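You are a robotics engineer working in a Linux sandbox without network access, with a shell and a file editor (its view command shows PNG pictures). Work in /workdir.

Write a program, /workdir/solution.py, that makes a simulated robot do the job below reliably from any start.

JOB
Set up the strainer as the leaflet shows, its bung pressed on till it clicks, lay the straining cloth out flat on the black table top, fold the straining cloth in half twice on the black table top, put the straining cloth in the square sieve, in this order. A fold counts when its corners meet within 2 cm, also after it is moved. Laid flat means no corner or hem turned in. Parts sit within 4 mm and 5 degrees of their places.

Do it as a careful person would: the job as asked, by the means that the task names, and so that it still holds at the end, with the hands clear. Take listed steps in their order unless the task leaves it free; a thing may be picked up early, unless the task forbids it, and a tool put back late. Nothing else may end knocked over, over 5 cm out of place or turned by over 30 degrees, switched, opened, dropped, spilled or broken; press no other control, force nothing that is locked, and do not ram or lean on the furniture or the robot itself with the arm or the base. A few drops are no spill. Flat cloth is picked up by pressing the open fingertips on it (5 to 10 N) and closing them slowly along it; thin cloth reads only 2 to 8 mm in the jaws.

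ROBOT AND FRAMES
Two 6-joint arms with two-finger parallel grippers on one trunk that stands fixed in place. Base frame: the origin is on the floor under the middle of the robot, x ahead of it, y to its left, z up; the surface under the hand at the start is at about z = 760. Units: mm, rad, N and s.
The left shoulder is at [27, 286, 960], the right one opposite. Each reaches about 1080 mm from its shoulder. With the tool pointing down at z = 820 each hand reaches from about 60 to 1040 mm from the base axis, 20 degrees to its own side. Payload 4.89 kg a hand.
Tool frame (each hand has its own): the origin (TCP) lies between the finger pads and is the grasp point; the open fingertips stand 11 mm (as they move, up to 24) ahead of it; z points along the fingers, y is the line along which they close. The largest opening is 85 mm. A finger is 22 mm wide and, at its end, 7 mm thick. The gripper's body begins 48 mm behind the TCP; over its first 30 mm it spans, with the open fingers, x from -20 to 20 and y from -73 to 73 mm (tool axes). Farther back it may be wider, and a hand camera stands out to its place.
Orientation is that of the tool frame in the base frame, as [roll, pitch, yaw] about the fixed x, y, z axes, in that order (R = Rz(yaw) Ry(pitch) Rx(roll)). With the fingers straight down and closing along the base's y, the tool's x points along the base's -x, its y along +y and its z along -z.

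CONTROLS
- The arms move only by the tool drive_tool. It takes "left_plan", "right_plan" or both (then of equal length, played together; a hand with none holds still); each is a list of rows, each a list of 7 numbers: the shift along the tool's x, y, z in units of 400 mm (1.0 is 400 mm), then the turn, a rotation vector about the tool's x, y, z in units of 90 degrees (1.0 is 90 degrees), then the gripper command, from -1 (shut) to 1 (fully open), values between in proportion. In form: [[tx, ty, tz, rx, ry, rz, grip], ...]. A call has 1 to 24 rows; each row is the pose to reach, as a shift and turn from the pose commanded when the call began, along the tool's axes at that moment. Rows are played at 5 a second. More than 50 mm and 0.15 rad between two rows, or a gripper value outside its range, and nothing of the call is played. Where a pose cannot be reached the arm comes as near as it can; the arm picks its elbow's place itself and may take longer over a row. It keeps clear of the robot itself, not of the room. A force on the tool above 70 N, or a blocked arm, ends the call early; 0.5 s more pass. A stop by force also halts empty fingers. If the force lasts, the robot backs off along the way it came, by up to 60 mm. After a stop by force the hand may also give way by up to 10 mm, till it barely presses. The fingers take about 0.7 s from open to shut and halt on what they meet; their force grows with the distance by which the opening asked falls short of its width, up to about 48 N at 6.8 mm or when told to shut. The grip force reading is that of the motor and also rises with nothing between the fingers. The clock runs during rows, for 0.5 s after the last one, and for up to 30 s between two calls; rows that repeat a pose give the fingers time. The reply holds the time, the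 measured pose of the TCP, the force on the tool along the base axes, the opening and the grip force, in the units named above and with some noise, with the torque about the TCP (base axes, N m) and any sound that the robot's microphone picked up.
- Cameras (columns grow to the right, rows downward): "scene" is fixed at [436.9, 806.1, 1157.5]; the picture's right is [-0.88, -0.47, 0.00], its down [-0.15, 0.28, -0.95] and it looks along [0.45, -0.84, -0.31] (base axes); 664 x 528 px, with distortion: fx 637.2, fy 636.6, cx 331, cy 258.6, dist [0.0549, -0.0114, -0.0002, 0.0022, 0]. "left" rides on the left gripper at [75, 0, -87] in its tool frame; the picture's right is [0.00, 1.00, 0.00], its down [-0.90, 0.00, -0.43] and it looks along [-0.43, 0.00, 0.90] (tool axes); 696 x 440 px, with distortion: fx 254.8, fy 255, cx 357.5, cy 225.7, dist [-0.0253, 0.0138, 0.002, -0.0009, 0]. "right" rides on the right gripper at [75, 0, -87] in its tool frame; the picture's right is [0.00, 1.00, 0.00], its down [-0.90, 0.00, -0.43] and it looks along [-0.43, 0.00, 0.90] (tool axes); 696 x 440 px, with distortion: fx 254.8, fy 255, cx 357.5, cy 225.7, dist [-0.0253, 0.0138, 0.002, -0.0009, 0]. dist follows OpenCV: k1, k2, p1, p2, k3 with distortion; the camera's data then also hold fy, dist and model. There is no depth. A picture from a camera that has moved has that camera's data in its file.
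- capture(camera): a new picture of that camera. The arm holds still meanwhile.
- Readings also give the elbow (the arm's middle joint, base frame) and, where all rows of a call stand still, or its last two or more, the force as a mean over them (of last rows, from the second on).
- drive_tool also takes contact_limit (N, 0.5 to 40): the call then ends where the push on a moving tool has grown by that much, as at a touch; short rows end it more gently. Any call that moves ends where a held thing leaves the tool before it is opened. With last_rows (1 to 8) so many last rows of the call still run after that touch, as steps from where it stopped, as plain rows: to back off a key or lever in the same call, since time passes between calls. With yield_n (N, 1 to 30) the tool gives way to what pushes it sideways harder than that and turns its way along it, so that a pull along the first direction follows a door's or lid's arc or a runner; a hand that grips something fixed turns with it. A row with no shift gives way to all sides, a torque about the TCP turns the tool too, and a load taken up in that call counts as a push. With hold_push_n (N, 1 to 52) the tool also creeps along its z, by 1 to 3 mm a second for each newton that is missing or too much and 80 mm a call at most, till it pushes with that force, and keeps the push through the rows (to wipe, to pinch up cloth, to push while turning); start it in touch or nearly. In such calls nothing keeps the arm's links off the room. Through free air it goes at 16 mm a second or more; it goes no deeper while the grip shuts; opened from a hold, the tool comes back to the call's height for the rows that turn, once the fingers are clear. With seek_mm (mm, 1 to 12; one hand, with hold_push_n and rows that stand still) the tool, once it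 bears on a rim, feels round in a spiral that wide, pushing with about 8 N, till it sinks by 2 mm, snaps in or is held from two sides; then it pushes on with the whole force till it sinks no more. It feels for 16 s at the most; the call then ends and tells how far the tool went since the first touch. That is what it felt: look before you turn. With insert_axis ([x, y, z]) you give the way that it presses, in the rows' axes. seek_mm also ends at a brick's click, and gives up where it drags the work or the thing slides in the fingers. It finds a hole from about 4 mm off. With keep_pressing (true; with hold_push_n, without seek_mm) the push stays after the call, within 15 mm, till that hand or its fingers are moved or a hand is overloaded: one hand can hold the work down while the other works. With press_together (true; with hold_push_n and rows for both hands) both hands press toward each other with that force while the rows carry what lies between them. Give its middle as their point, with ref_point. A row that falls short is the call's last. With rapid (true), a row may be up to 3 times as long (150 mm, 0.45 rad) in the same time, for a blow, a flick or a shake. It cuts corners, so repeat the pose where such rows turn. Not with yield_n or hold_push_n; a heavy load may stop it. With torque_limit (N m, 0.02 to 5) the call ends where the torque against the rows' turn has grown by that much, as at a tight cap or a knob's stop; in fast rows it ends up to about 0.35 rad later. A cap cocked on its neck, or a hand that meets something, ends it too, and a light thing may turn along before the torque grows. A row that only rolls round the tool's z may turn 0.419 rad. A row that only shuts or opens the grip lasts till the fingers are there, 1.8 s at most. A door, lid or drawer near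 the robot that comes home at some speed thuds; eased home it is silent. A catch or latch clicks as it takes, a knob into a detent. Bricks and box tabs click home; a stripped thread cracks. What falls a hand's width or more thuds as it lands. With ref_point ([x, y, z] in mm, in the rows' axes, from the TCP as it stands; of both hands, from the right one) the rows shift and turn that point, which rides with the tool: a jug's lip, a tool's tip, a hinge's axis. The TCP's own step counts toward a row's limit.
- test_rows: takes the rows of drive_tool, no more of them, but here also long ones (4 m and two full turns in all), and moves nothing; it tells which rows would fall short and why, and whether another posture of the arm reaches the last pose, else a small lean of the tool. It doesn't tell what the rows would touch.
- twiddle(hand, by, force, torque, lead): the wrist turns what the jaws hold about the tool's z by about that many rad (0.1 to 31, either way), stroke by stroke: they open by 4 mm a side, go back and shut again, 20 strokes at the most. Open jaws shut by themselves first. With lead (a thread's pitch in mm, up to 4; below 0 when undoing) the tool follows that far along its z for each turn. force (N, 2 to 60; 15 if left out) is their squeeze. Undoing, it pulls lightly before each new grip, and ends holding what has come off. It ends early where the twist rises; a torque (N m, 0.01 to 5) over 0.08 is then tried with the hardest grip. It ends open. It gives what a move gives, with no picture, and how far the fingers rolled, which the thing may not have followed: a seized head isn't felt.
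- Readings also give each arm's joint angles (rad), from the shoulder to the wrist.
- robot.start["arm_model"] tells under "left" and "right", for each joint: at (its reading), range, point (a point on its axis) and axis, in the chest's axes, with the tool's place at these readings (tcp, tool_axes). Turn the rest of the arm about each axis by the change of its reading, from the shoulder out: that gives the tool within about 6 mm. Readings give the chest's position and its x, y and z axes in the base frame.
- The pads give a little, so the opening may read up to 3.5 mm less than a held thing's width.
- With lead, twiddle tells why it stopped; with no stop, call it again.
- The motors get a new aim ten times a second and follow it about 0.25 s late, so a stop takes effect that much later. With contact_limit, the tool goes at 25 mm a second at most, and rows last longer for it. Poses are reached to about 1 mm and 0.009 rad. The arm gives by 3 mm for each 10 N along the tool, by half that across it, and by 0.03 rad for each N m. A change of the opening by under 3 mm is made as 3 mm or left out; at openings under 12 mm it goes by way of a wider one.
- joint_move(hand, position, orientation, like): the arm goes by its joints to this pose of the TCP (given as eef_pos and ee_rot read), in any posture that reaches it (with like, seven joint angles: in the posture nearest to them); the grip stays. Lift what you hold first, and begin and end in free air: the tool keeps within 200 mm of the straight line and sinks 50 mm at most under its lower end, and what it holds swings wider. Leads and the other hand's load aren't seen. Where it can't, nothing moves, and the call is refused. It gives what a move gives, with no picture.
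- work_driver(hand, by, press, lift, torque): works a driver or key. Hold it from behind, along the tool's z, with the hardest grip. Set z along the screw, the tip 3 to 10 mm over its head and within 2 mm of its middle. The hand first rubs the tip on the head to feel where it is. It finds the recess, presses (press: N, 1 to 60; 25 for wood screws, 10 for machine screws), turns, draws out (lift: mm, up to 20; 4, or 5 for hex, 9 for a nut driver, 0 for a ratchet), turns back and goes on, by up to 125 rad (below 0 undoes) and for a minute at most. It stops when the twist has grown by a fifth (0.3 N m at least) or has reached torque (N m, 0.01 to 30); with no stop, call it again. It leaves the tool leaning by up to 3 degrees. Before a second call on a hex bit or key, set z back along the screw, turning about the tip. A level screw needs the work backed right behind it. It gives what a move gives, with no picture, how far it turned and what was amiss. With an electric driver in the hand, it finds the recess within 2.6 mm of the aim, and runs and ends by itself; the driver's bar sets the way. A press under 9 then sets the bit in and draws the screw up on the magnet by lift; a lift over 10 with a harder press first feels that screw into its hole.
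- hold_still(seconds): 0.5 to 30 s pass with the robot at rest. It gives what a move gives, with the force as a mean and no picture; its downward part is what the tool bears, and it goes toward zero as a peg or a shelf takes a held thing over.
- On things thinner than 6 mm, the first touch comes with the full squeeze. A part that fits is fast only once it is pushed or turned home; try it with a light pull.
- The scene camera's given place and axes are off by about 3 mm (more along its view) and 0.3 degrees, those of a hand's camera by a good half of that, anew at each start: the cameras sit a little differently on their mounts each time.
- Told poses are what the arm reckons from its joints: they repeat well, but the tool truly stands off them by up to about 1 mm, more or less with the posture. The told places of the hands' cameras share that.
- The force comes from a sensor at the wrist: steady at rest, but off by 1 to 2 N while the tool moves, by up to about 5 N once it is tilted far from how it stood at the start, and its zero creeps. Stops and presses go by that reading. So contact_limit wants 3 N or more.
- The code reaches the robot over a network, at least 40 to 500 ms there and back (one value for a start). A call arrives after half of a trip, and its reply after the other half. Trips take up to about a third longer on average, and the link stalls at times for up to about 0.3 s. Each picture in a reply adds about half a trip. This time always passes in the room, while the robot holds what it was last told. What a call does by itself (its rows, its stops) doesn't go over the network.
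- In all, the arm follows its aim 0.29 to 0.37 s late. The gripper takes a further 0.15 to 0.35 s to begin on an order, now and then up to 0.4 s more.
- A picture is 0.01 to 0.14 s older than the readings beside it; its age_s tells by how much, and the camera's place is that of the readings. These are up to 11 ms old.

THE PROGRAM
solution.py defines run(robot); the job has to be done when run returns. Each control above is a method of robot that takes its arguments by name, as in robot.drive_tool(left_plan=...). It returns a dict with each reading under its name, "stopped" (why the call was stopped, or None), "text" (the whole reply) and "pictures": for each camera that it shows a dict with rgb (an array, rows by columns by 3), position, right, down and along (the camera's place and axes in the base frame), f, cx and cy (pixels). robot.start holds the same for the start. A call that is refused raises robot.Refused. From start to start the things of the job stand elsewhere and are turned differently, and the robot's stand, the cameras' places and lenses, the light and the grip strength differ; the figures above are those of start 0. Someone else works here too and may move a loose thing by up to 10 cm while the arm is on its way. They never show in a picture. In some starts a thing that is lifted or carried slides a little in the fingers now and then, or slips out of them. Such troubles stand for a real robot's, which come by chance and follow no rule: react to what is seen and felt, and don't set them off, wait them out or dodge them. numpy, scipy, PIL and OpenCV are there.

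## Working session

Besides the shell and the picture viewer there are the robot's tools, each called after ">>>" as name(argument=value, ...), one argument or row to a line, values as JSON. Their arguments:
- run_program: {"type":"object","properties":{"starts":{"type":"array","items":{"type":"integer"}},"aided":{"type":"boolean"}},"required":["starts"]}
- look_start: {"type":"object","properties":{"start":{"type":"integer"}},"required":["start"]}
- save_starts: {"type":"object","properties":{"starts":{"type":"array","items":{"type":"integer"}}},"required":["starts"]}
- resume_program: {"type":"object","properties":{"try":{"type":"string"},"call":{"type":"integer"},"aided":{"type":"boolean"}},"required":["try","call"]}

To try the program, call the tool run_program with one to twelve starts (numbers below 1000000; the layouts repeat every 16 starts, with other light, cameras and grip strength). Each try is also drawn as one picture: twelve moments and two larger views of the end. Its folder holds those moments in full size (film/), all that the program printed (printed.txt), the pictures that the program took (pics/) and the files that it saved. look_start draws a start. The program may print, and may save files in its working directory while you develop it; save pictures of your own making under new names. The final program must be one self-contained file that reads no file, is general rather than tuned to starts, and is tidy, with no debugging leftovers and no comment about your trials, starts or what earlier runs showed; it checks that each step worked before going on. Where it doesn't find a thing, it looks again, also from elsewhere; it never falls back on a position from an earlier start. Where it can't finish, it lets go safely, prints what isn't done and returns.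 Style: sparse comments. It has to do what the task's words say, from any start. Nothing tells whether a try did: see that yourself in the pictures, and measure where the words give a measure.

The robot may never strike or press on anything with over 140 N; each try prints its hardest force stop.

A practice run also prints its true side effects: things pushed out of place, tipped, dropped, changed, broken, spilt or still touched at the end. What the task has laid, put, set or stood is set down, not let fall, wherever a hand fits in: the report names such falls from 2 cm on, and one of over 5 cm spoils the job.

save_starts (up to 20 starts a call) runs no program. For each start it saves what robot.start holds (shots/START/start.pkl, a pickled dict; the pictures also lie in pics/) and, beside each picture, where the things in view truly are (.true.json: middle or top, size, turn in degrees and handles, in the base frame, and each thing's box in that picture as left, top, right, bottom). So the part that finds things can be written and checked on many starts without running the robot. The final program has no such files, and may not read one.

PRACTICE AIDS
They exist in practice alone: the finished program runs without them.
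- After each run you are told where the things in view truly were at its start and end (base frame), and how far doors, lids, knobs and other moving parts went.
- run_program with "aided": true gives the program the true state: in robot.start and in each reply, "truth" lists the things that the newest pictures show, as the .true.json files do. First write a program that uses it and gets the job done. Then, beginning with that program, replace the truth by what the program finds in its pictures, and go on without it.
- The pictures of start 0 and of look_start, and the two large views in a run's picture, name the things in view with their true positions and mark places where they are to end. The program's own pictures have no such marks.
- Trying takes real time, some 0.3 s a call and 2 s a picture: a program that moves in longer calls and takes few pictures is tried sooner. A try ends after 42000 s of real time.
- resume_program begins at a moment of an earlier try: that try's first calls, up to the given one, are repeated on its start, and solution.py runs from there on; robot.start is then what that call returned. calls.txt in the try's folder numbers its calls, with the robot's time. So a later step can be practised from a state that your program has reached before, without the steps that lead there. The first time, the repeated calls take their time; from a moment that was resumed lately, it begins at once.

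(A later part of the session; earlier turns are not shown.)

```bash
cd /workdir && sed -n 420,890p dev/h_cloth.py
```

```text
    def best_pair(self, outline, corners):
        """The two corners most likely to be the ends of one hem, anticlockwise, and how likely that is.

        A hem from which the cloth can be drawn over the table's edge is preferred, for that brushes out what is tucked under."""
        def merit(a, b):
            arc, sag = outline.between(a, b)
            shape = np.interp(norm(a.tip - b.tip), [120, 220, 325, 350], [0, 1, 1, 0]) * np.interp(sag, [14, 60], [1, 0.3])
            return shape * np.interp(arc, [180, 275, 298, 335, 380], [0.2, 0.35, 1, 1, 0.4]) * (a.quality + 0.06) * (b.quality + 0.06)

        def preference(pair):
            return merit(*pair) * np.interp(unit(pair[1].tip - pair[0].tip)[1], [-0.6, -0.3], [0.3, 1])

        pair = max(((a, b) for a, b in itertools.permutations(corners, 2) if outline.steps(a, b) > 0), key=preference, default=None)
        return pair, merit(*pair) if pair else 0.0

    def spread(self, outline):
        """One round of work on a cloth that isn't flat yet. Rounds that gain nothing make the next ones try other ways."""
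        corners, blunt, _ = outline.quad()
        shortest, area = side_lengths(corners).min(), outline.area / CLOTH_SIDE ** 2
        if shortest > max(272, self.smoothed + 4) and area > 0.86 and blunt.max() < 10.5:
            self.smoothed = shortest
            log("ACT smooth")
            return self.smooth(corners)
        k = int(np.argmax(blunt))
        if self.brushed and shortest > 295 and 8 < blunt[k] < 22 and corners[k, 0] < self.cloth[0]:
            self.brushed, self.allowance = False, 2.0
            log("ACT sweep")
            return self.turn_out(corners[k], corners[k - 2], blunt[k])
        found = outline.corners()
        if not found:
            raise Mishap("no corner of the cloth shows")
        if not self.widest - 0.2 < area < self.widest + 0.05:
            self.widest, self.stalls = area, 0
        elif not self.setbacks:
            self.widest, self.stalls = max(self.widest, area), self.stalls + 1
        doubled = self.stalls > 0 and area < 0.7
        for c in found:
            c.quality *= np.exp(self.rng.normal() * 0.15 * (1 + 3 * self.setbacks + min(self.stalls, 4)))
            if any(norm(c.tip - q[:2]) < 45 for q in self.held):
                c.quality *= 0.3 if doubled else 1 if self.stalls else 2
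        self.smoothed, self.allowance, self.brushed = 0.0, 0.0, False

        pair, merit = self.best_pair(outline, found)
        corner, hem = max(((c, outline.hem(c, s)) for c in found for s in (1, -1)),
                          key=lambda o: o[0].quality * min(norm(o[1][-1] - o[0].tip), 240))
        log("corners", [(c.tip.astype(int).tolist(), round(c.quality, 2)) for c in found], merit, norm(hem[-1] - corner.tip))
        plans = []
        if merit > 0.03:
            shallow = doubled and not self.setbacks
            plans.append([self.corner_spots(c, k, HANDS[1 - k], shallow) for k, c in enumerate(pair)])
        if corner.quality > 0.15 and norm(hem[-1] - corner.tip) > 110 + 25 * self.setbacks:
            plans.append(self.hem_spots(corner, hem))
        log("ACT", ("pair" if merit > 0.03 else "hem" if plans else "bulge") + f" st{self.stalls}", len(plans))
        corner = max(found, key=lambda c: (c.quality + 0.02) * norm(c.tip - outline.middle))
        plans += [self.hem_spots(corner, outline.to_bulge(corner, self.rng)) for _ in range(3)]
        single = [[Spot(at(c.tip, TABLE) + c.inward * 30, c.inward, 40, cost=-5 * c.quality) for c in found]]
        poses = self.reach_for(*([single] if self.stalls % 5 == 4 else plans + [single]))
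        self.pinch(poses)
        self.held = []
        if len(poses) == 1:
            return self.draw_out(*poses)
        # Drawn toward the side on which its held hem lies, the cloth keeps the same face up.
        left, right = (self.spots[h].place[:2] for h in HANDS)
        self.lay_sheet(bool(cross(left - right, (left + right) / 2 - outline.points.mean(0)) > 0))

    # ------------------------------------------------------------ folding

    def fold_once(self, corners, blunt):
        """Takes the cloth by the middles of two opposite sides, and lays it down doubled. The hands keep their hold."""
        middles, plans = [at((corners[k - 1] + corners[k]) / 2, TABLE) for k in range(4)], []
        for k in sorted(range(4), key=lambda k: middles[k][1] + 6 * blunt[k - 1])[:2]:
            d = unit(middles[k - 2] - middles[k])
            # The right hand's camera faces the middle, which leaves its wrist room for turning the cloth over.
            plans.append([[Spot(middles[k - 2] - d * GRIP_IN, -d, 38, -d)], [Spot(middles[k] + d * GRIP_IN, d, 38, d, flips=(np.pi,))]])
        self.pinch(self.reach_for(*plans, orders=[HANDS]))
        yaws = np.pi + np.radians([0, 10, -10, 20, 30])
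        runways = self.runways((CLOTH_SIDE / 2 + 24, CLOTH_SIDE), 120, yaws, (500.0, 60.0), (0.7, 0.55, 0.4, 0.25), 30)
        lead, stages = CLOTH_SIDE / 4 - 14.5, self.swing(CLOTH_SIDE / 2 - 13)
        heights = self.obstacles()
        for runway in runways:
            runway.score -= self.turning_cost(runway.centre + runway.way * lead, -runway.way, heights)
        runways.sort(key=lambda runway: -runway.score)
        best = runways[0]
        grips = self.hang_pair(best.centre + best.way * (lead - stages[0][0]) + UP * stages[0][1], best.way, CLOTH_SIDE - 20)
        self.lay(grips, runways, lead, lambda runway: stages, 0.1)

    def fits(self, hand, poses, opening, heights):
        return all(self.arms.slack(hand, p, R) > 0 and self.arms.clearance(p, R, gripper_points(opening), heights) > 0 for p, R in poses)

    @staticmethod
    def tracing(held, corner, along, slant, lean):
        """Both hands' waypoints for getting the left one's lower finger under the raised edge, and along it to the corner.

        The right hand leans aside, and the left one enters with its pads parallel to the sloping cloth."""
        inward, raised = np.cross(UP, along), held + turn(UP * bearing(along)) @ RAISED
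        edge = at(raised - inward * GRIP_IN, TABLE + 1.5)
        end = corner - along * 29 + inward * 19 + UP * 1.5
        ways = {h: [] for h in HANDS}
        for tip, roll, top, tilt in ((edge + along * 45 - inward * 30 + UP * 80, 0.4, raised, 0.3),
                                     (edge + along * 8 - inward * 18 + UP * 25, 0.7, raised, 0.6),
                                     (edge + along * 8 - inward * 18, 0.7, raised, 0.6),
                                     (edge + along * 8 + inward * 16, 0.7, raised, 0.6),
                                     ((edge + inward * 16 + end) / 2, 0.2, raised, 0.5),
                                     (end, 0.0, held + along * 4 + inward * 3 + UP * 27, 0.0)):
            R, Q = slanted(inward, slant, roll), turn(-along * tilt) @ down(bearing(-inward), roll=lean + tilt / 6)
            ways["left"].append((on_lower_tip(tip, R, 44), R))
            ways["right"].append((top + inward * 7 * tilt - Q[:, 2] * tip_length(0), Q))
        return ways

    def tracing_slants(self, held, corner, along, heights):
        """The greatest slants, left and right, with which the hands can meet at the doubled cloth's right edge, or None."""
        for lean, slant in itertools.product((0.7, 0.55), (0.8, 0.7, 0.6)):
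            ways = self.tracing(held, corner, along, slant, lean)
            rolled = ways["right"][-1][1] @ turn(UP * np.pi)
            landing = on_tips(held + np.cross(UP, along) * (CLOTH_SIDE - 2 * GRIP_IN) - along * 30 + UP * 32, rolled), rolled
            if (self.fits("left", ways["left"], 44, heights) and self.fits("right", ways["right"][-3:] + [landing], 0, heights)
                    and self.arms.least_gap({h: way[2:] for h, way in ways.items()}, 22) > ARM_GAP + 2):
                return slant, lean
        return None

    def page_turn(self, tips, middle, along, first, Q, heights):
        """Waypoints that take the fingertips over to the other side of the middle and draw them off, and the left hand's last slant.

        That slant is 0 where there is no room. The right hand, which stands at Q, rolls round its fingers."""
        inward = np.cross(UP, along)
        stages = [(0.12, 42, 0.4, 0), (0.35, 88, 1.15, 0), (0.57, 104, 1.8, 0), (0.8, 76, 2.45, 0), (0.96, 32, 2.95, 0),
                  (1, 6, np.pi, 0), (1, 19, np.pi, 18), (1, 32, np.pi, 30), (1, 95, np.pi, 30)]
        for last in (0.8, 0.6, 0.4, 0.25):
            ways = {h: [] for h in HANDS}
            for share, height, angle, off in stages:
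                turned = slanted(inward, np.clip(np.pi / 2 - angle, -last, first)), turn(-Q[:, 2] * angle) @ Q
                for hand, R, shift in zip(HANDS, turned, (inward * off, along * (5 * np.sin(angle) - 6 * share - off))):
                    tip = at(tips[hand], TABLE + height) + inward * share * (2 * (middle - tips[hand]) @ inward - 2)
                    ways[hand].append((on_tips(tip + shift, R), R))
            if all(self.fits(h, ways[h][4:], 18, heights) for h in HANDS):
                return ways, last
        return ways, 0.0

    def turning_cost(self, middle, along, heights):
        """How awkward the second fold would be with the middle of the first one there."""
        inward = np.cross(UP, along)
        held = middle - inward * (CLOTH_SIDE / 2 - GRIP_IN)
        slants = self.tracing_slants(held, held + along * HEM_OUT - inward * GRIP_IN, along, heights)
        if slants is None:
            return 400
        tips = {"left": held + along * (HEM_OUT - 29), "right": held}
        _, last = self.page_turn(tips, middle, along, slants[0], down(bearing(-inward), roll=slants[1]), heights)
        return 150 * (0.8 - slants[0]) + 70 * (0.7 - slants[1]) + 40 * (0.8 - last) + 300 * (not last)

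    def release_crease(self, hand):
        """Opens the hand that has laid the first fold down, and draws it off."""
        arms = self.arms
        with suppress(Slipped):
            self.clamp(hand, (14, 26, 26))
        back = arms.pos(hand) + self.crease * 27
        arms.move_all({hand: [(back + UP * 12,), (back + UP * 85, down(heading_of(arms.rot(hand))), 44.0)]}, 12.0)

    def doubled_outline(self, view):
        """The doubled cloth's corners, anticlockwise from the free one on the right, and how blunt they are."""
        outline = self.outline_in([view])
        if outline is None:
            raise Mishap("the cloth can't be seen on the table")
        corners, blunt, _ = outline.quad()
        first = int(np.argmax(corners @ (np.cross(UP, self.crease) - self.crease)[:2]))
        return [at(corner, TABLE) for corner in np.roll(corners, -first, 0)], np.roll(blunt, -first)

    def free_corners(self):
        """The doubled cloth's free corners, right and left, or None if the fold is amiss."""
        along, inward = -self.crease, np.cross(self.crease, UP)
        _S["tag"] = "half"
        (right, left, crease_end, _), blunt = self.doubled_outline(self.arms.inspect("left", self.cloth, 0.0, 420, 75))
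        offset = right - at(self.arms.tip("right"), TABLE) - along * HEM_OUT + inward * GRIP_IN
        log("half", right.round(), left.round(), crease_end.round(), blunt.round(), offset.round(), norm(left - right), norm(left - crease_end))
        if (abs(norm(left - right) - CLOTH_SIDE) < 16 and -12 < norm(left - crease_end) - CLOTH_SIDE / 2 < 14
                and blunt[:2].max() < 12 and norm(offset) < 20):
            return right, left
        return None

    def shut_on(self, tip):
        """Shuts the slanted left hand while its lower finger stays at tip."""
        arms = self.arms
        R, steps = arms.rot("left"), np.r_[np.linspace(arms.width("left"), 16, 5), 8, 3, 3, 3]
        arms.play({"left": [(on_lower_tip(tip, R, before) + R[:, 0] * 0.3 * (k % 2) * (k < 6), R, opening * (opening > 12))
                            for k, (before, opening) in enumerate(zip(steps, steps[1:]))]})

    @staticmethod
    def is_bare(view, points):
        """Whether the dark table shows at these points."""
        log("bare", view.sample(view.grey, np.array(points)), np.percentile(view.grey, 90))
        return np.median(view.sample(view.grey, np.array(points))) < 0.35 * np.percentile(view.grey, 90)

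    def grip_corner(self, right, left):
        """The right hand raises the crease's end, and the left one takes the corner. Returns the free corners if it holds both layers."""
        arms, along, inward = self.arms, -self.crease, np.cross(self.crease, UP)
        held = at(arms.tip("right"), TABLE)
        slant, lean = self.tracing_slants(held, right, along, self.obstacles()) or (0.6, 0.55)
        log("slants", slant, lean)
        Q = down(bearing(-inward), roll=lean)
        raised = held + turn(UP * bearing(along)) @ RAISED
        arms.move_all({"right": [(on_tips(held + along * 2 + UP * 12, Q), Q), (raised - Q[:, 2] * tip_length(0),)]}, 8.0)
        self.check_hold(["right"])
        (near, far, *_), _ = self.doubled_outline(arms.look("left"))
        corner = far + unit(near - far) * norm(left - right)
        log("STATE raised", (corner - right).round(), (far - left).round(), state(self))
        ways = self.tracing(held, corner, along, slant, lean)
        arms.move("left", at(held + along * 170 + inward * 60, TABLE + 190), slanted(inward, 0), 44.0, step=30.0)
        arms.move_all({"left": ways["left"][:1]}, 30.0)
        arms.move_all({h: way[:3] for h, way in ways.items()}, 12.0)
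        arms.move_all({h: way[3:] for h, way in ways.items()}, 6.0)
        end = corner - along * 29 + inward * 19 + UP * 1.5
        self.shut_on(end)
        arms.move("left", arms.pos("left") + UP * 14, step=7.0)
        self.check_hold(["right"])
        _S["tag"] = "grip"
        self.two_layers = arms.width("left")
        log("STATE shut", state(self))
        below = [end - along * x + inward * y for x in (14, 20) for y in (0, 5)]
        if self.two_layers > TWO_LAYERS and self.is_bare(arms.look("left"), below):
            return corner, far
        self.withdraw()
        return None

    def turn_over(self, right, left):
        """Carries the held half over the other one, like a page, and lets go."""
        arms, inward = self.arms, unit(left - right)
        ways, _ = self.page_turn({h: arms.tip(h) for h in HANDS}, (left + right) / 2, np.cross(inward, UP),
                                 np.arccos(-arms.rot("left")[2, 2]), arms.rot("right"), self.obstacles())
        arms.move_all({h: way[:-3] for h, way in ways.items()}, 10.0)
        log("STATE down", _, state(self))
        self.check_hold(HANDS)
        with suppress(Slipped):
            arms.play({h: [(arms.pos(h), arms.rot(h), opening) for opening in (14, 18, 18)] for h in HANDS})
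        arms.move_all({h: way[-3:] for h, way in ways.items()}, 7.0)
        log("STATE off", state(self))
        self.cloth, self.crease = self.cloth + inward * CLOTH_SIDE / 4, -inward

    def fold_twice(self, corners, blunt):
        self.fold_once(corners, blunt)
        log("STATE fold1", state(self))
        self.release_crease("left")
        for _ in range(3):
            free = self.free_corners()
            if free is None:
                break
            free = self.grip_corner(*free)
            if free is not None:
                self.turn_over(*free)
                return True
        print("the cloth: the second fold couldn't be begun")
        self.release_crease("right")
        return False

    # ------------------------------------------------------------ into the sieve

    def sieve_floor(self):
        return self.sieve[:3] - UP * (SIEVE_HEIGHT - SIEVE_WALL)

    def mark_heads(self):
        self.table.mark("heads", square(self.pan, self.pan[2], BAR_LENGTH + 4, 2 * NOTCHES[2] + HEAD_WIDTH + 4), PAN_HEIGHT)

    def find_sieve_again(self):
        with suppress(Mishap):
            return self.measure_sieve("left", self.sieve)
        near = search_sieve(self.look_round(), self.table.grid)
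        if near is None:
            raise Mishap("the sieve can't be seen")
        return self.measure_sieve(self.nearer_hand(near, 800), near)

    def check_sieve(self):
        """Follows a shift of the whole strainer, and sets it up anew if the sieve has been unseated."""
        before, pose = self.sieve, self.find_sieve_again()
        if norm(pose[:3] - before[:3]) < 1.5 and norm(pose[4:6]) < 0.025:
            return
        off_pan = pose[2] < before[2] - 10
        if not off_pan:
            self.set_pan(self.pan + np.r_[pose[:2] - before[:2], wrap(pose[3] - before[3], np.pi / 2)])
            self.sieve = pose
            self.recheck_covered_pan()
        del self.table.things["heads"]
        self.sieve, self.pan_lost = None, off_pan
        if off_pan:
            self.do_bars()
        self.sighting = pose
        self.persist("the sieve", self.fit_sieve_step, 8)
        self.mark_heads()

    @staticmethod
    def raising(place, inward):
        """The right hand's waypoints for pushing a fold in and up with the lip of its lower finger, and for drawing back."""
        ways = []
        for ahead, height, slant, lean in ((-14, 0, 0.3, 0), (9, 0, 0.3, 0), (17, 8, 0.4, 0.05), (25, 16, 0.55, 0.2), (32, 24, 0.7, 0.4),
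                                           (10, 22, 0.7, 0.4), (0, 50, 0.7, 0.45)):
            R = turn(-inward * lean) @ slanted(turn(-UP * 0.1) @ inward, slant)
            ways.append((place + inward * ahead + UP * height + R[:, 1] * 22 - R[:, 2] * tip_length(44), R))
        return ways

    def grip_fold(self, middle, inward):
        """The right hand raises the last fold off the table. The left one comes askew, gets a finger under it and takes it by its faces.

        From a shallow grip the inner layer would drop out, so the fingers then slide further in."""
        arms, along, entry = self.arms, np.cross(inward, UP), turn(UP * SKEW) @ inward
        middle = middle + inward * (0, 4, -3)[self.setbacks % 3]
        (p, Q), *ways = self.raising(middle - along * 38 + UP * 2.4, inward)
        arms.move_all({"right": arms.route("right", p + UP * 40, Q, 44.0)})
        self.touch({"right": (p, Q)})
        ways = [(q + UP * (arms.pos("right")[2] + 0.2 - p[2]), Q) for q, Q in ways]
        R, end = slanted(entry, 0.9, np.pi), middle + inward * 42 + UP * 1.5
        arms.move_all({"left": [(at(middle + along * 200 + inward * 110, TABLE + 230), slanted(entry, 0.2, np.pi), 48.0),
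                                (on_lower_tip(middle + along * 120 - inward * 20 + UP * 80, R, 48), R)]}, 30.0)
        arms.move_all({"right": ways[:-2]}, 3.0)
        arms.move_all({"left": [(on_lower_tip(end - entry * 55 + UP * 30, R, 48),), (on_lower_tip(end - entry * 50, R, 48),)]}, 12.0)
        _S["tag"] = "grip"
        raised = self.is_bare(arms.look("left"), [middle + along * x + inward * y + UP * 2 for x in (0, 15) for y in (10, 14)])
        if raised:
            arms.move("left", on_lower_tip(end, R, 48), step=5.0)
        arms.move_all({"right": [ways[-2], (ways[-1][0] - along * 60, ways[-1][1])]}, 6.0)
        arms.move("right", arms.pos("right") - along * 40 - inward * 120 + UP * 90, down(), step=30.0)
        arms.park("right")
        if raised:
            self.shut_on(end)
        for _ in range(3):
            log("STATE fold grip", raised, self.two_layers, state(self, "left"))
            if not arms.holds("left"):
                break
            with suppress(Slipped):
                arms.move("left", arms.pos("left") + UP * 17 - inward * 10, step=6.0)
            if arms.width("left") > self.two_layers + LAYER:
                return
            with suppress(Slipped):
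                self.clamp("left", (14, 26, 26))
            arms.move("left", arms.pos("left") - R[:, 2] * 17 / R[2, 2], None, 26.0, step=5.0)
            self.clamp("left", (18, 13, 0, 0))
        self.withdraw()
        raise Mishap("the fingers didn't get hold of all layers")

    def withdraw(self):
        """Draws the slanted fingers off a fold, which sinks down behind them. They straighten a little to stay within reach."""
        arms = self.arms
        R = arms.rot("left")
        back = arms.tip("left") - R[:, 2] * 36 - unit(at(R[:, 2], 0)) * 4
        with suppress(Slipped):
            self.clamp("left", (14, 18, 18))
        for rise, share, step in ((0, 0.15, 6.0), (70, 0.3, 12.0)):
            Q = turn(np.cross(UP, R[:, 2]) * share) @ R
            arms.move("left", back + UP * rise - Q[:, 2] * tip_length(18), Q, 18.0, step=step)

    def way_into_sieve(self, heading, hanging):
        """A direction, near the heading, and poses that draw the hanging cloth in over the rim so that it trails out flat.

        The hand is still high when the hem leaves the rim, or the hem would flip forward."""
        arms, options = self.arms, []
        stages = (-180, 215, 0), (-180, 135, 0), (-115, 125, 0), (-70, 98, 0), (-25, 58, 0.25), (40, 36, 0.45), (61, 7, 0.45)
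        heights = self.table.heights(("cloth", *STRAINER), 25)
        points = np.vstack([gripper_points(30), box_corners((-80, 0, 80), (-25, 25), (170,)) @ turn([0, -SKEW, 0])])
        for way in (toward(self.sieve[3] + k * np.pi / 2) for k in range(4)):
            swing, path = wrap(bearing(way) - heading), []
            for along, height, slant in stages:
                R = turn(np.cross(UP, way) * slant) @ turn(UP * swing) @ hanging
                path.append((on_tips(self.sieve_floor() + way * along + UP * height, R), R))
            slack = min(arms.slack("left", *pose) for pose in path)
            clear = min(arms.clearance(*pose, points, heights) for pose in path[:2])
            options.append((min(slack, 50) + min(clear, 0) - 10 * abs(swing), way, path))
        return max(options, key=lambda option: option[0])[1:]

    def put_in_sieve(self, corners):
        arms, k = self.arms, self.crease_side(corners)
        inward = np.cross(UP, at(unit(corners[k] - corners[k - 1]), 0))
        self.grip_fold(at((corners[k - 1] + corners[k]) / 2, TABLE), inward)
        self.near_sieve = True
        hanging = down(heading_of(arms.rot("left"))) @ turn([0, -SKEW, 0])
        way, path = self.way_into_sieve(bearing(-inward) + SKEW, hanging)
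        arms.move("left", on_tips(arms.tip("left") + inward * 85 + UP * 165, hanging), hanging, step=12.0)
        peek(self, "lifted")
        arms.move_all({"left": [(at(arms.pos("left"), path[0][0][2]),), path[0]]}, 22.0)
        arms.rest(1.0)
        self.check_hold(["left"])
        peek(self, "over")
        arms.move_all({"left": path[1:3]}, 10.0)
        arms.move_all({"left": path[3:]}, 10.5)
        self.check_hold(["left"])
        peek(self, "laid")
        self.crease = way
        self.withdraw()

    def outline_in_sieve(self, aim, height, ahead):
        """The outline of whatever cloth shows within the sieve's rim, or None."""
        _S["tag"] = "sieve"
        view = self.arms.inspect("left", aim, bearing(self.sieve[:3] - self.arms.base["left"]), height, ahead)
        rim = np.c_[square(self.sieve, self.sieve[3], SIEVE_SIDE - 4), np.full(4, self.sieve[2])]
        zone = cv2.fillConvexPoly(np.zeros_like(view.clear), view.project(rim).astype(np.int32), 1) > 0
        pale = morph((view.tint(1) < 0.1) & (view.grey > 0.4 * np.percentile(view.grey[zone], 95)), cv2.MORPH_OPEN, 2)
        return Outline.find([view], [zone], [pale], self.sieve, self.sieve_floor()[2] + 6)

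    def take_from_sieve(self, outline):
        offset = (outline.points.mean(0) - self.sieve[:2]) @ turn(UP * self.sieve[3])[:2, :2]
        spot = self.sieve_floor() + turn(UP * self.sieve[3]) @ at(np.clip(offset, -50, 50), 0)
        self.pinch(self.reach_for([[Spot(spot, toward(self.sieve[3]), 56)]], orders=[["left"]], within=STRAINER))
        self.arms.move("left", self.arms.pos("left") + UP * 330, step=20.0)
        self.put_cloth_down()

    # ------------------------------------------------------------ judging

    def is_flat(self, outline):
        """Whether the outline is the cloth's full square. Each near miss makes the test a little less strict."""
        corners, blunt, stray = outline.quad()
        lack, leeway = CLOTH_SIDE - side_lengths(corners).min(), min(self.near_misses, 2)
        flat = (lack < 8 + leeway and blunt.max() < 7 + leeway + self.allowance and stray < 11
                and abs(outline.area / CLOTH_SIDE ** 2 - 1.015) < 0.04 and outline.cut.mean() < 0.15)
        self.near_misses += lack < 18 and not flat
        return flat

    def is_folded(self, outline):
        """Whether the outline has the size that two folds give. A layer that juts out makes it larger."""
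        corners, blunt, stray = outline.quad()
        k = self.crease_side(corners)
        excess, blunt = np.roll(side_lengths(corners), 1 - k) - CLOTH_SIDE / 2, np.roll(blunt, 1 - k)
        box = np.array(cv2.minAreaRect(outline.points.astype(np.float32))[1]) - CLOTH_SIDE / 2
        shadows = outline.shadows(corners - np.outer(np.roll([1, 1, 0, 0], k - 1), self.crease[:2] * 25))
        log("box", box.round(1), excess.round(1), blunt.round(1), round(stray, 1), shadows)
        return (box.max() < 13 and box.sum() < 18.5 and -15 < excess.min() and excess.max() < 16 and shadows < 300
                and blunt[:2].max() < 18 and blunt[2:].max() < 12 and stray < 13 and outline.cut.mean() < 0.08)

    def corners_meet(self, outline):
        """Whether, seen also from close by, no layer lags behind at the open corner of the cloth in the sieve."""
        corners = outline.quad()[0]
        before, tip, after, _ = np.roll(corners, -self.crease_side(corners), 0)
        hems = unit(before - tip), unit(after - tip)
        close = self.outline_in_sieve(at(tip, outline.z), 210, 25) or outline
        log("meet", [(o.scatter(tip), o.inner_edge(tip, *hems), o.inner_edge(tip, *hems[::-1])) for o in (outline, close)])
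        return all(o.scatter(tip) < 18 and max(o.inner_edge(tip, *hems), o.inner_edge(tip, *hems[::-1])) < 10 for o in (outline, close))

    def crease_side(self, corners):
        """The last fold runs from corner k - 1 to corner k."""
        return max(range(4), key=lambda k: (corners[k - 1] + corners[k]) @ self.crease[:2])

    def cloth_step(self):
        if self.near_sieve:
            outline = self.outline_in_sieve(self.sieve, 290, 75)
            if outline is not None:
                log("in sieve", side_lengths(outline.quad()[0]).round(), outline.area / (CLOTH_SIDE / 2) ** 2, outline.cut.mean(), outline.quad()[1:])
                if self.folded and self.is_folded(outline) and self.corners_meet(outline):
                    return True
                print("the cloth: it hasn't kept its folds in the sieve")
                self.folded = False
                self.take_from_sieve(outline)
            self.near_sieve = False
        outline = self.see_cloth()
        corners, blunt, _ = outline.quad()
        log("quad", corners.round().tolist(), side_lengths(corners).round(), blunt.round(), round(_, 1), round(outline.area / CLOTH_SIDE ** 2, 3), outline.cut.mean())
        if self.setbacks < 4 and self.is_flat(outline):
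            log("ACT fold")
            self.smoothed, self.widest, self.held, self.folded = 0.0, 0.0, [], False
            folded = self.fold_twice(corners, blunt)
            self.check_sieve()
            self.folded = folded
        elif self.folded and self.setbacks < 4 and self.is_folded(outline):
            log("ACT transfer")
            self.put_in_sieve(corners)
        else:
            self.folded = False
            self.spread(outline)
        self.setbacks = 0
        return False

    def do_cloth(self):
        self.mark_heads()
        if "cloth" in self.table.things:
            self.cloth = at(self.table.grid.xy[self.table.things["cloth"][0]].mean(0), TABLE)
        self.persist("the cloth", self.cloth_step, CLOTH_ROUNDS)
```

```bash
cd /workdir && ls; ls runs 2>/dev/null | tail -3; cat dev/t.py | head -170; cat tmp/q5.py
```

```text
__pycache__
dev
pics
runs
shots
solution.py
start0
tmp
131_start1033
131_start1034
131_start1035
import sys,glob,json,pickle,time
sys.path.insert(0,'/workdir/dev')
for _f in sorted(glob.glob('/workdir/dev/[a-y]_*.py')): exec(compile(open(_f).read(),_f,'exec'))
from mont import mont
_S={}
np.set_printoptions(precision=2,suppress=True,linewidth=200)
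def load(f,mount=None,opening=85):
    d=pickle.load(open(f,'rb'))
    pic,r=d[0],d[1]
    if len(d)>2:
        opening=d[2]
        if mount is None: mount=d[3]
    v=View(pic,None if pic['rgb'].shape[0]==528 else opening,mount);v.reply=r
    return v
def things(r,name): return [t for t in r['truth'] if t['name']==name and 'centre' in t]
def bgr(v): return v.rgb[...,::-1].copy()
def dots(im,px,col=(0,0,255),r=1):
    for p in np.atleast_2d(px):
        if np.isfinite(p).all(): cv2.circle(im,(int(p[0]*16),int(p[1]*16)),r*16,col,-1,cv2.LINE_AA,4)
    return im
class Run:
    def __init__(s,d):
        s.d=d if '/' in d else glob.glob(f'/workdir/runs/{d}')[0]
        s.meta=pickle.load(open(s.d+'/meta.pkl','rb'));s.files=sorted(glob.glob(s.d+'/pics/*.png'),key=lambda f:int(f.split('/')[-1].split('_')[0]))[-len(s.meta):]
    def __len__(s): return len(s.meta)
    def __getitem__(s,n):
        n=n-1 if n>0 else n
        m=s.meta[n];pic=dict(m['pic']);pic['rgb']=cv2.imread(s.files[n])[...,::-1]
        v=View(pic,m['opening'],m['mount']);v.meta=m;v.truth=m['truth'];return v
    def show(s,ns,out='/workdir/tmp/a.png',cols=3,scale=.7):
        ims=[]
        for n in ns:
            im=cv2.imread(s.files[n-1 if n>0 else n]);cv2.putText(im,f'p{n}',(5,22),0,.8,(0,255,255),2);ims.append(im)
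        mont(ims,out,cols,scale)
def topview(v,c,half=230,step=1.6,z=762):
    g=Grid((c[0]-half,c[1]-half),(c[0]+half,c[1]+half),step)
    im=np.ascontiguousarray(v.sample(v.rgb,g.plane(z))[::-1,::-1,::-1])
    to=lambda xy:(np.array(g.shape)-1-g.cell(xy))[...,::-1]
    return im,to
def sheet(pattern,tags,out='/workdir/tmp/a.png',cols=6,half=230,step=1.8,centre=None):
    ims=[]
    runs=sorted(glob.glob('/workdir/runs/'+pattern),key=lambda d:(d.split('/')[-1][:3],int(d.split('start')[-1])))
    for tag in tags:
        for d in runs:
            r=Run(d)
            for n,m in enumerate(r.meta):
                if m.get('tag')==tag:
                    v=r[n+1];t=[t for t in (v.truth or []) if t['name']=='straining cloth']
                    if m['cam']=='scene':
                        c=v.project(np.array(t[0]['centre'])).astype(int);s=int(half/step)
                        im=cv2.getRectSubPix(bgr(v),(2*s,2*s),(float(c[0]),float(c[1])))
                    else:
                        im,to=topview(v,t[0]['centre'] if t else centre,half,step)
                        for i,k in enumerate(t[0]['own_corners'] if t else []):
                            p=to(v.on_plane(v.project(np.array(k)),762));dots(im,p,(0,0,255),2);cv2.putText(im,str(i),(int(p[0])+3,int(p[1])-3),0,.45,(255,0,0),1)
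                    cv2.putText(im,f"{d.split('start')[-1]} {tag} p{n+1}",(3,14),0,.45,(0,255,255),1);ims.append(im)
    mont(ims,out,cols,1)
def table_of(r):
    views=[r[n] for n in range(1,5)]
    b=Bench.__new__(Bench);b.table=Table();t=b.table
    pan=search_pan(views);t.find_top(views);t.find_board(views);t.find_leaflet(views);b.set_pan(pan);t.trim_top()
    return t
def cloth_truth(v):
    t=[t for t in (v.truth or []) if t['name']=='straining cloth']
    return t[0] if t else None
def story(d,out='/workdir/tmp/a.png',cols=6,step=2.2,first=1,half=250,ret=False):
    r=Run(d);ims=[];last=None
    for n,m in enumerate(r.meta):
        if n+1<first or not m.get('tag'): continue
        v=r[n+1];t=cloth_truth(v)
        if t is None: continue
        im,to=topview(v,t['centre'],half,step)
        for i,k in enumerate(t['own_corners']):
            p=to(v.on_plane(v.project(np.array(k)),762));dots(im,p,(0,0,255),2);cv2.putText(im,str(i),(int(p[0])+3,int(p[1])-3),0,.45,(255,0,0),1)
        cv2.putText(im,f"{d.split('start')[-1]} {m['tag']} p{n+1} {t['lies_open']}",(3,14),0,.45,(0,255,255),1);ims.append(im)
    if ret: return ims
    mont(ims,out,cols,1)
def stories(run,starts,cols=9,step=2.6,half=220,out='/workdir/tmp/a.png'):
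    ims=[]
    for s in starts:
        r=Run(f'{run}_start{s}');a=[];last=None
        for n,m in enumerate(r.meta):
            if m.get('tag') not in ('see','sieve'): continue
            v=r[n+1];t=cloth_truth(v)
            if t is None: continue
            K=np.array(t['own_corners'])
            if last is not None and np.abs(K-last).max()<4: continue
            last=K
            im,to=topview(v,t['centre'],half,step)
            for i,k in enumerate(K):
                p=to(v.on_plane(v.project(k),762));dots(im,p,(0,0,255),2);cv2.putText(im,str(i),(int(p[0])+3,int(p[1])-3),0,.4,(255,0,0),1)
            cv2.putText(im,f"{s} p{n+2} {t['lies_open']}",(3,12),0,.4,(0,255,255),1);a.append(im)
        if a: ims+=a+[np.zeros_like(a[0])]*((-len(a))%cols)
    mont(ims,out,cols,1)
import os
def fake_job(d):
    """A Job with the table of a run, and a robot that only records."""
    r=Run(d);st=pickle.load(open(r.d+'/state.pkl','rb')) if os.path.exists(r.d+'/state.pkl') else None
    class Rb:
        class Refused(Exception): pass
        start=dict(r.meta[-1]['now'],arm_model={"left": {"point": [[60, 420, 0]]}, "right": {"point": [[60, -420, 0]]}})
        def test_rows(s,**k): return {'text':''}
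    job=Job(Rb())
    if st:
        job.table.__dict__.update(st['table']|{'grid':job.table.grid});job.pan,job.sieve=st['pan'],st['sieve'];job.table.edge=job.table.grid.xy[job.table.top][:,0].min()-4
    return r,job
def flats(runs,lo=0.9,hi=2):
    for d in runs:
        r,job=fake_job(d)
        if job.sieve is None: continue
        for n,m in enumerate(r.meta):
            if m.get('tag')=='see' and m['cam']=='left' and n+1<len(r):
                t=cloth_truth(r[n+1])
                if t and lo<t['lies_open']<hi:
                    job.cloth=at(t['centre'],TABLE);o=job.outline_in([r[n+1],r[n+2]])
                    if o: yield d,n+1,r,job,o,t
def crops(d,ns=None,size=240,out='/workdir/tmp/a.png',cols=4,px=340):
    r=Run(d);ims=[]
    for n in ns or range(1,len(r)+1):
        v=r[n];t=cloth_truth(v)
        if t is None: continue
        c=v.project(np.array(t['centre']))
        im=cv2.resize(cv2.getRectSubPix(bgr(v),(size,size),(float(c[0]),float(c[1]))),(px,px),interpolation=cv2.INTER_CUBIC);cv2.putText(im,f"p{n} {v.meta.get('tag')}",(3,14),0,.5,(0,255,255),1);ims.append(im)
    mont(ims,out,cols,1)
def tipcrops(d,ns,size=130,px=260,cols=5,out='/workdir/tmp/a.png'):
    r=Run(d);ims=[]
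    for n in ns:
        v=r[n];t=cloth_truth(v);K=np.array(t['own_corners']);c=v.project(K.mean(0))
        im=cv2.resize(cv2.getRectSubPix(bgr(v),(size,size),(float(c[0]),float(c[1]))),(px,px),interpolation=cv2.INTER_CUBIC)
        for i,k in enumerate(K):
            p=(v.project(k)-c)*px/size+px/2;dots(im,p,(0,0,255),2);cv2.putText(im,str(i),(int(p[0])+3,int(p[1])-3),0,.4,(255,0,0),1)
        cv2.putText(im,f"p{n} {v.meta.get('tag')}",(3,14),0,.5,(0,255,255),1);ims.append(im)
    mont(ims,out,cols,1)
log=print
LAYOUTS={0:'086_start80',1:'086_start81',2:'086_start82',3:'086_start83',4:'079_start68',5:'086_start85',6:'079_start70',7:'071_start55',8:'079_start72',9:'079_start73',11:'079_start75',12:'084_start44',14:'059_start46',15:'086_start95'}
def peek(*a): return None
tip_log=state=peek
LAYOUTS.update({10:'096_start106',13:'096_start109',1:'096_start97',2:'096_start98',9:'096_start105',12:'096_start108'})
def kin_job(d):
    """A Job whose arms just go where they are told; job.worst keeps the least slack, gap and clearance."""
    r,job=fake_job(d);arms=job.arms;job.worst={};job.span=270
    job.table.things.pop('cloth',None)
    if hasattr(job,'mark_heads'): job.mark_heads()
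    def put(h,p,R,w):
        arms.now=dict(arms.now);arms.now[h+'_eef_pos']=list(p);arms.now[h+'_ee_rot']=list(Rotation.from_matrix(R).as_euler('xyz'))
        arms.now[h+'_gripper_width']=max(w,4.0);arms.asked[h]=w;arms.now[h+'_grasp_force']=40
    def note(k,v):
        import inspect
        fn=[f.function for f in inspect.stack() if f.function in ('reach_for','hang_pair','lay','fold','scoop','carry_in','smooth','unpinch','press','withdraw','draw_out','see_cloth','touch')]
        key=(k,fn[0] if fn else '?');job.worst[key]=min(job.worst.get(key,1e9),v)
    def play(paths,**o):
        H=job.table.heights(('cloth','board'));H[H<=TABLE]-=50;n=max(map(len,paths.values()));w=dict(slack=1e9,gap=1e9,clear=1e9);hit=False
        for k in range(n):
            for h,path in paths.items():
                p,R,op=path[min(k,len(path)-1)];put(h,p,R,op)
                w['slack']=min(w['slack'],arms.slack(h,p,R));w['clear']=min(w['clear'],arms.clearance(p,R,gripper_points(op),H))
            w['gap']=min(w['gap'],arms.gap({},15))
            if o.get('contact_limit')==3.5 and norm(arms.tip('left')-arms.tip('right'))>job.span: hit=True;break
            if o.get('contact_limit')==4 and min(arms.clearance(arms.pos(h),arms.rot(h),gripper_points(arms.asked[h]),H*0+TABLE) for h in paths)<0: hit=True;break
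        for k,v in w.items(): note(k,v)
        return hit
    arms.play=play;arms.rest=lambda *a:None
    for h in HANDS: put(h,*arms.home(h),85.0)
    return job
def bad(job):
    out={k:round(v) for k,v in job.worst.items() if v<{'slack':0,'gap':30,'clear':0}[k[0]]};job.worst.clear();return out
def shot(s,h):
    st=pickle.load(open(f'/workdir/shots/{s}/start.pkl','rb'))
    v=View(st['pictures'][h],st[h+'_gripper_width']);t=json.load(open(f'/workdir/shots/{s}/pics/000_{h}.true.json'));v.truth=t if isinstance(t,list) else t.get('things',t);return v
SHOTS=lambda:sorted(int(d.split('/')[-1]) for d in glob.glob('/workdir/shots/*'))
from t import *
import t
t.log=lambda *a:None
ims=[]
for L in range(16):
    job=kin_job(LAYOUTS[L]);arms=job.arms;job.span=266;g=job.table.grid
    H=job.table.heights(("cloth",),0)
    im=np.zeros(g.shape+(3,),np.uint8); im[job.table.top]=50; im[H>TABLE]=(120,80,40); im[H>TABLE+40]=(60,160,60)
    def poly(P,col): cv2.polylines(im,[np.array([g.cell(p)[::-1] for p in P],np.int32)],True,col,1)
    r=job.runways((312,312),80,np.pi+np.radians([0,8,-8,16,-16,25,-25]))[0]
    c=square(r.centre,bearing(r.way),312); poly(c,(255,255,255)); poly(square(r.centre-r.way*246,bearing(r.way),180,312),(160,160,160))
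    job.fold_once(c,np.zeros(4))
    poly(square(job.cloth,bearing(job.crease),156,312),(0,255,255)); poly(square(job.cloth-job.crease*154,bearing(job.crease),150,312),(0,0,255))
    held=at(arms.tip("right"),TABLE);al=-job.crease;print(L,held[:2].round(),round(bearing(al),2),job.tracing_slants(held,held+al*HEM_OUT-np.cross(UP,al)*GRIP_IN,al,job.obstacles()),round(np.arccos(-arms.rot("left")[2,2]),2),round(job.turning_cost(job.cloth+job.crease*63.5,al,job.obstacles())))
    im=np.ascontiguousarray(im[::-1,::-1]); ys,xs=np.nonzero(job.table.top[::-1,::-1]); im=im[ys.min():ys.max()+10,xs.min():xs.max()]
    im=cv2.resize(im,(380,215)); cv2.putText(im,str(L),(3,14),0,.5,(0,255,255),1); ims.append(im)
mont(ims,'/workdir/tmp/a.png',4,1)
```

```bash
cd /workdir && for P in 0 1; do (P=$P OMP_NUM_THREADS=1 dev/py < tmp/k3.py | grep -v -E "^(plan|pinched|span|slants|STATE|bare)" > tmp/k3_$P.txt) & done; wait; cat tmp/k3_?.txt | cut -c1-260; head -30 tmp/sv2.py; cat dev/seq.py
```

```text
lay [440.  34.] [-1.  0.] 1 1 0.7
0 (array([440., -98.]), -0.0, (0.8, 0.7), 0.7) [504. 112.] 1.59 [('put_in_sieve', {'clear': -31})]
lay [350. -11.] [-1.  0.] 1 0 0.55
2 (array([ 350., -143.]), -0.0, (0.8, 0.55), 0.55) [414.  67.] 0.53 [('fold_once', {'slack': -3}), ('grip_corner', {'slack': -2}), ('grip_fold', {'slack': -9}), ('put_in_sieve', {'clear': -31})]
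lay [438.  62.] [-0.98 -0.17] 1 1 0.7
4 (array([461., -68.]), 0.17, (0.8, 0.7), 0.7) [487. 150.] -0.12 [('release_crease', {'slack': -7}), ('put_in_sieve', {'clear': -31})]
lay [380.  71.] [-0.87 -0.5 ] 1 15 0.7
6 (array([446., -43.]), 0.52, (0.8, 0.7), 0.7) [396. 171.] -0.08 [('turn_over', {'gap': 28}), ('put_in_sieve', {'clear': -31})]
lay [390.  57.] [-0.94 -0.34] 1 3 0.7
8 (array([436., -67.]), 0.35, (0.8, 0.7), 0.7) [423. 152.] 0.06 [('release_crease', {'slack': -3}), ('put_in_sieve', {'clear': -31})]
lay [392.  -2.] [-1.  0.] 1 0 0.7
10 (array([ 392., -134.]), -0.0, (0.8, 0.7), 0.7) [456.  76.] 1.67 [('put_in_sieve', {'clear': -31})]
lay [468.  92.] [-0.98 -0.17] 1 2 0.7
12 (array([491., -38.]), 0.17, (0.8, 0.7), 0.7) [517. 180.] 0.21 [('release_crease', {'slack': -11}), ('put_in_sieve', {'clear': -31})]
lay [428.   7.] [-1.  0.] 1 0 0.7
14 (array([ 428., -125.]), -0.0, (0.7, 0.7), 0.7) [492.  85.] 1.14 [('put_in_sieve', {'clear': -31})]
lay [471. 110.] [-0.98 -0.17] 1 0 0.7
1 (array([494., -20.]), 0.17, (0.8, 0.7), 0.7) [520. 198.] 0.68 [('fold_once', {'slack': -2}), ('release_crease', {'slack': -23}), ('put_in_sieve', {'clear': -31})]
lay [438.  46.] [-1.  0.] 1 0 0.7
3 (array([438., -86.]), -0.0, (0.8, 0.7), 0.7) [501. 124.] 1.39 [('release_crease', {'slack': -7}), ('put_in_sieve', {'clear': -31})]
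lay [426.  49.] [-1.  0.] 1 0 0.7
5 (array([426., -83.]), -0.0, (0.8, 0.7), 0.7) [489. 127.] 0.82 [('release_crease', {'slack': -18}), ('put_in_sieve', {'clear': -31})]
lay [351.  35.] [-0.98 -0.17] 1 10 0.4
7 (array([374., -95.]), 0.17, (0.8, 0.7), 0.4) [400. 123.] 0.17 [('fold_once', {'slack': -3}), ('release_crease', {'slack': -12}), ('put_in_sieve', {'clear': -31})]
lay [420.  37.] [-1.  0.] 1 0 0.7
9 (array([420., -95.]), -0.0, (0.8, 0.7), 0.7) [483. 115.] -0.08 [('release_crease', {'slack': -12}), ('put_in_sieve', {'clear': -31})]
lay [414.  32.] [-0.98 -0.17] 1 0 0.7
11 (array([437., -98.]), 0.17, (0.8, 0.7), 0.7) [463. 120.] 0.32 [('put_in_sieve', {'clear': -31})]
lay [420.  37.] [-1.  0.] 1 0 0.7
13 (array([420., -95.]), -0.0, (0.8, 0.7), 0.7) [483. 115.] -0.3 [('release_crease', {'slack': -12}), ('put_in_sieve', {'clear': -31})]
lay [423. 126.] [-0.94 -0.34] 1 111 0.25
15 (array([469.,   2.]), 0.35, (0.8, 0.55), 0.25) [456. 221.] -0.1 [('fold_once', {'slack': -2}), ('release_crease', {'slack': -13}), ('put_in_sieve', {'clear': -31})]
exec(open('/workdir/tmp/sv.py').read())
def V(f,op=85.0):
    j=json.load(open(f[:-4]+'.json')); j['rgb']=cv2.imread(f)[...,::-1].copy(); return View(j,op,np.zeros(6))
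T2={1020:([728,451,12],[[637,500,815],[634,504,815],[641,509,819],[634,502,814]]),1021:([721,372,163],[[680,461,816],[678,456,824],[670,454,816],[671,458,816]]),1022:([762,275,-25],[[678,243,814],[678,245,813],[668,246,819],[669,243,814]]),1025:([668,468,-51],[[570,486,814],[573,488,822],[571,478,821],[567,479,816]]),1026:([643,213,-149],[[546,232,817],[547,231,816],[550,242,814],[550,239,818]]),1027:([805,316,170],[[718,263,814],[722,259,815],[728,255,815],[724,258,814]]),1028:([679,450,173],[[628,533,814],[628,535,817],[628,534,815],[626,533,814]]),1030:([733,387,-5],[[670,465,815],[682,447,820],[669,464,814],[669,459,814]]),1033:([709,380,-95],[[658,447,814],[644,450,815],[643,449,814],[651,447,814]]),1034:([520,351,5],[[457,272,815],[465,276,814],[460,274,819],[464,273,816]]),1035:([616,437,-71],[[531,477,814],[531,475,816],[530,477,814],[530,473,814]])}
for s,(sv,K) in T2.items():
    for tag,f in zip('sc',files(f'131_start{s}')[-2:]):
        cases.append((f'{s}{tag}',V(f),np.r_[sv[:2],845,np.radians(sv[2]),0,0],np.array(K,float)))
import glob, cv2, numpy as np, json, sys
def files(run): return sorted(glob.glob(f'/workdir/runs/{run}/pics/*.png'),key=lambda x:int(x.split('/')[-1].split('_')[0]))
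def caps(run): return [(int(l.split()[0]),float(l.split()[1])) for l in open(f'/workdir/runs/{run}/calls.txt') if 'capture' in l]
def sheet(run,t0,t1,out='/workdir/tmp/a.png',w=348,cols=4,most=24):
    F=files(run); C=caps(run); F=F[len(F)-len(C):]
    ims=[]
    for f,(n,t) in zip(F,C):
        if t0<=t<=t1:
            im=cv2.resize(cv2.imread(f),(w,w*440//696),interpolation=cv2.INTER_AREA); j=json.load(open(f[:-4]+'.json'))
            cv2.putText(im,f"c{n} {t:.0f}s {f.split('/')[-1][:-4]} {[round(x) for x in j['position']]}",(3,12),0,.4,(0,255,255),1); ims.append(im)
    ims=ims[:most]; ims+=[ims[0]*0]*(-len(ims)%cols)
    cv2.imwrite(out,np.vstack([np.hstack(ims[i:i+cols]) for i in range(0,len(ims),cols)]))
if __name__=='__main__': sheet(sys.argv[1],float(sys.argv[2]),float(sys.argv[3]),*sys.argv[4:5])
```

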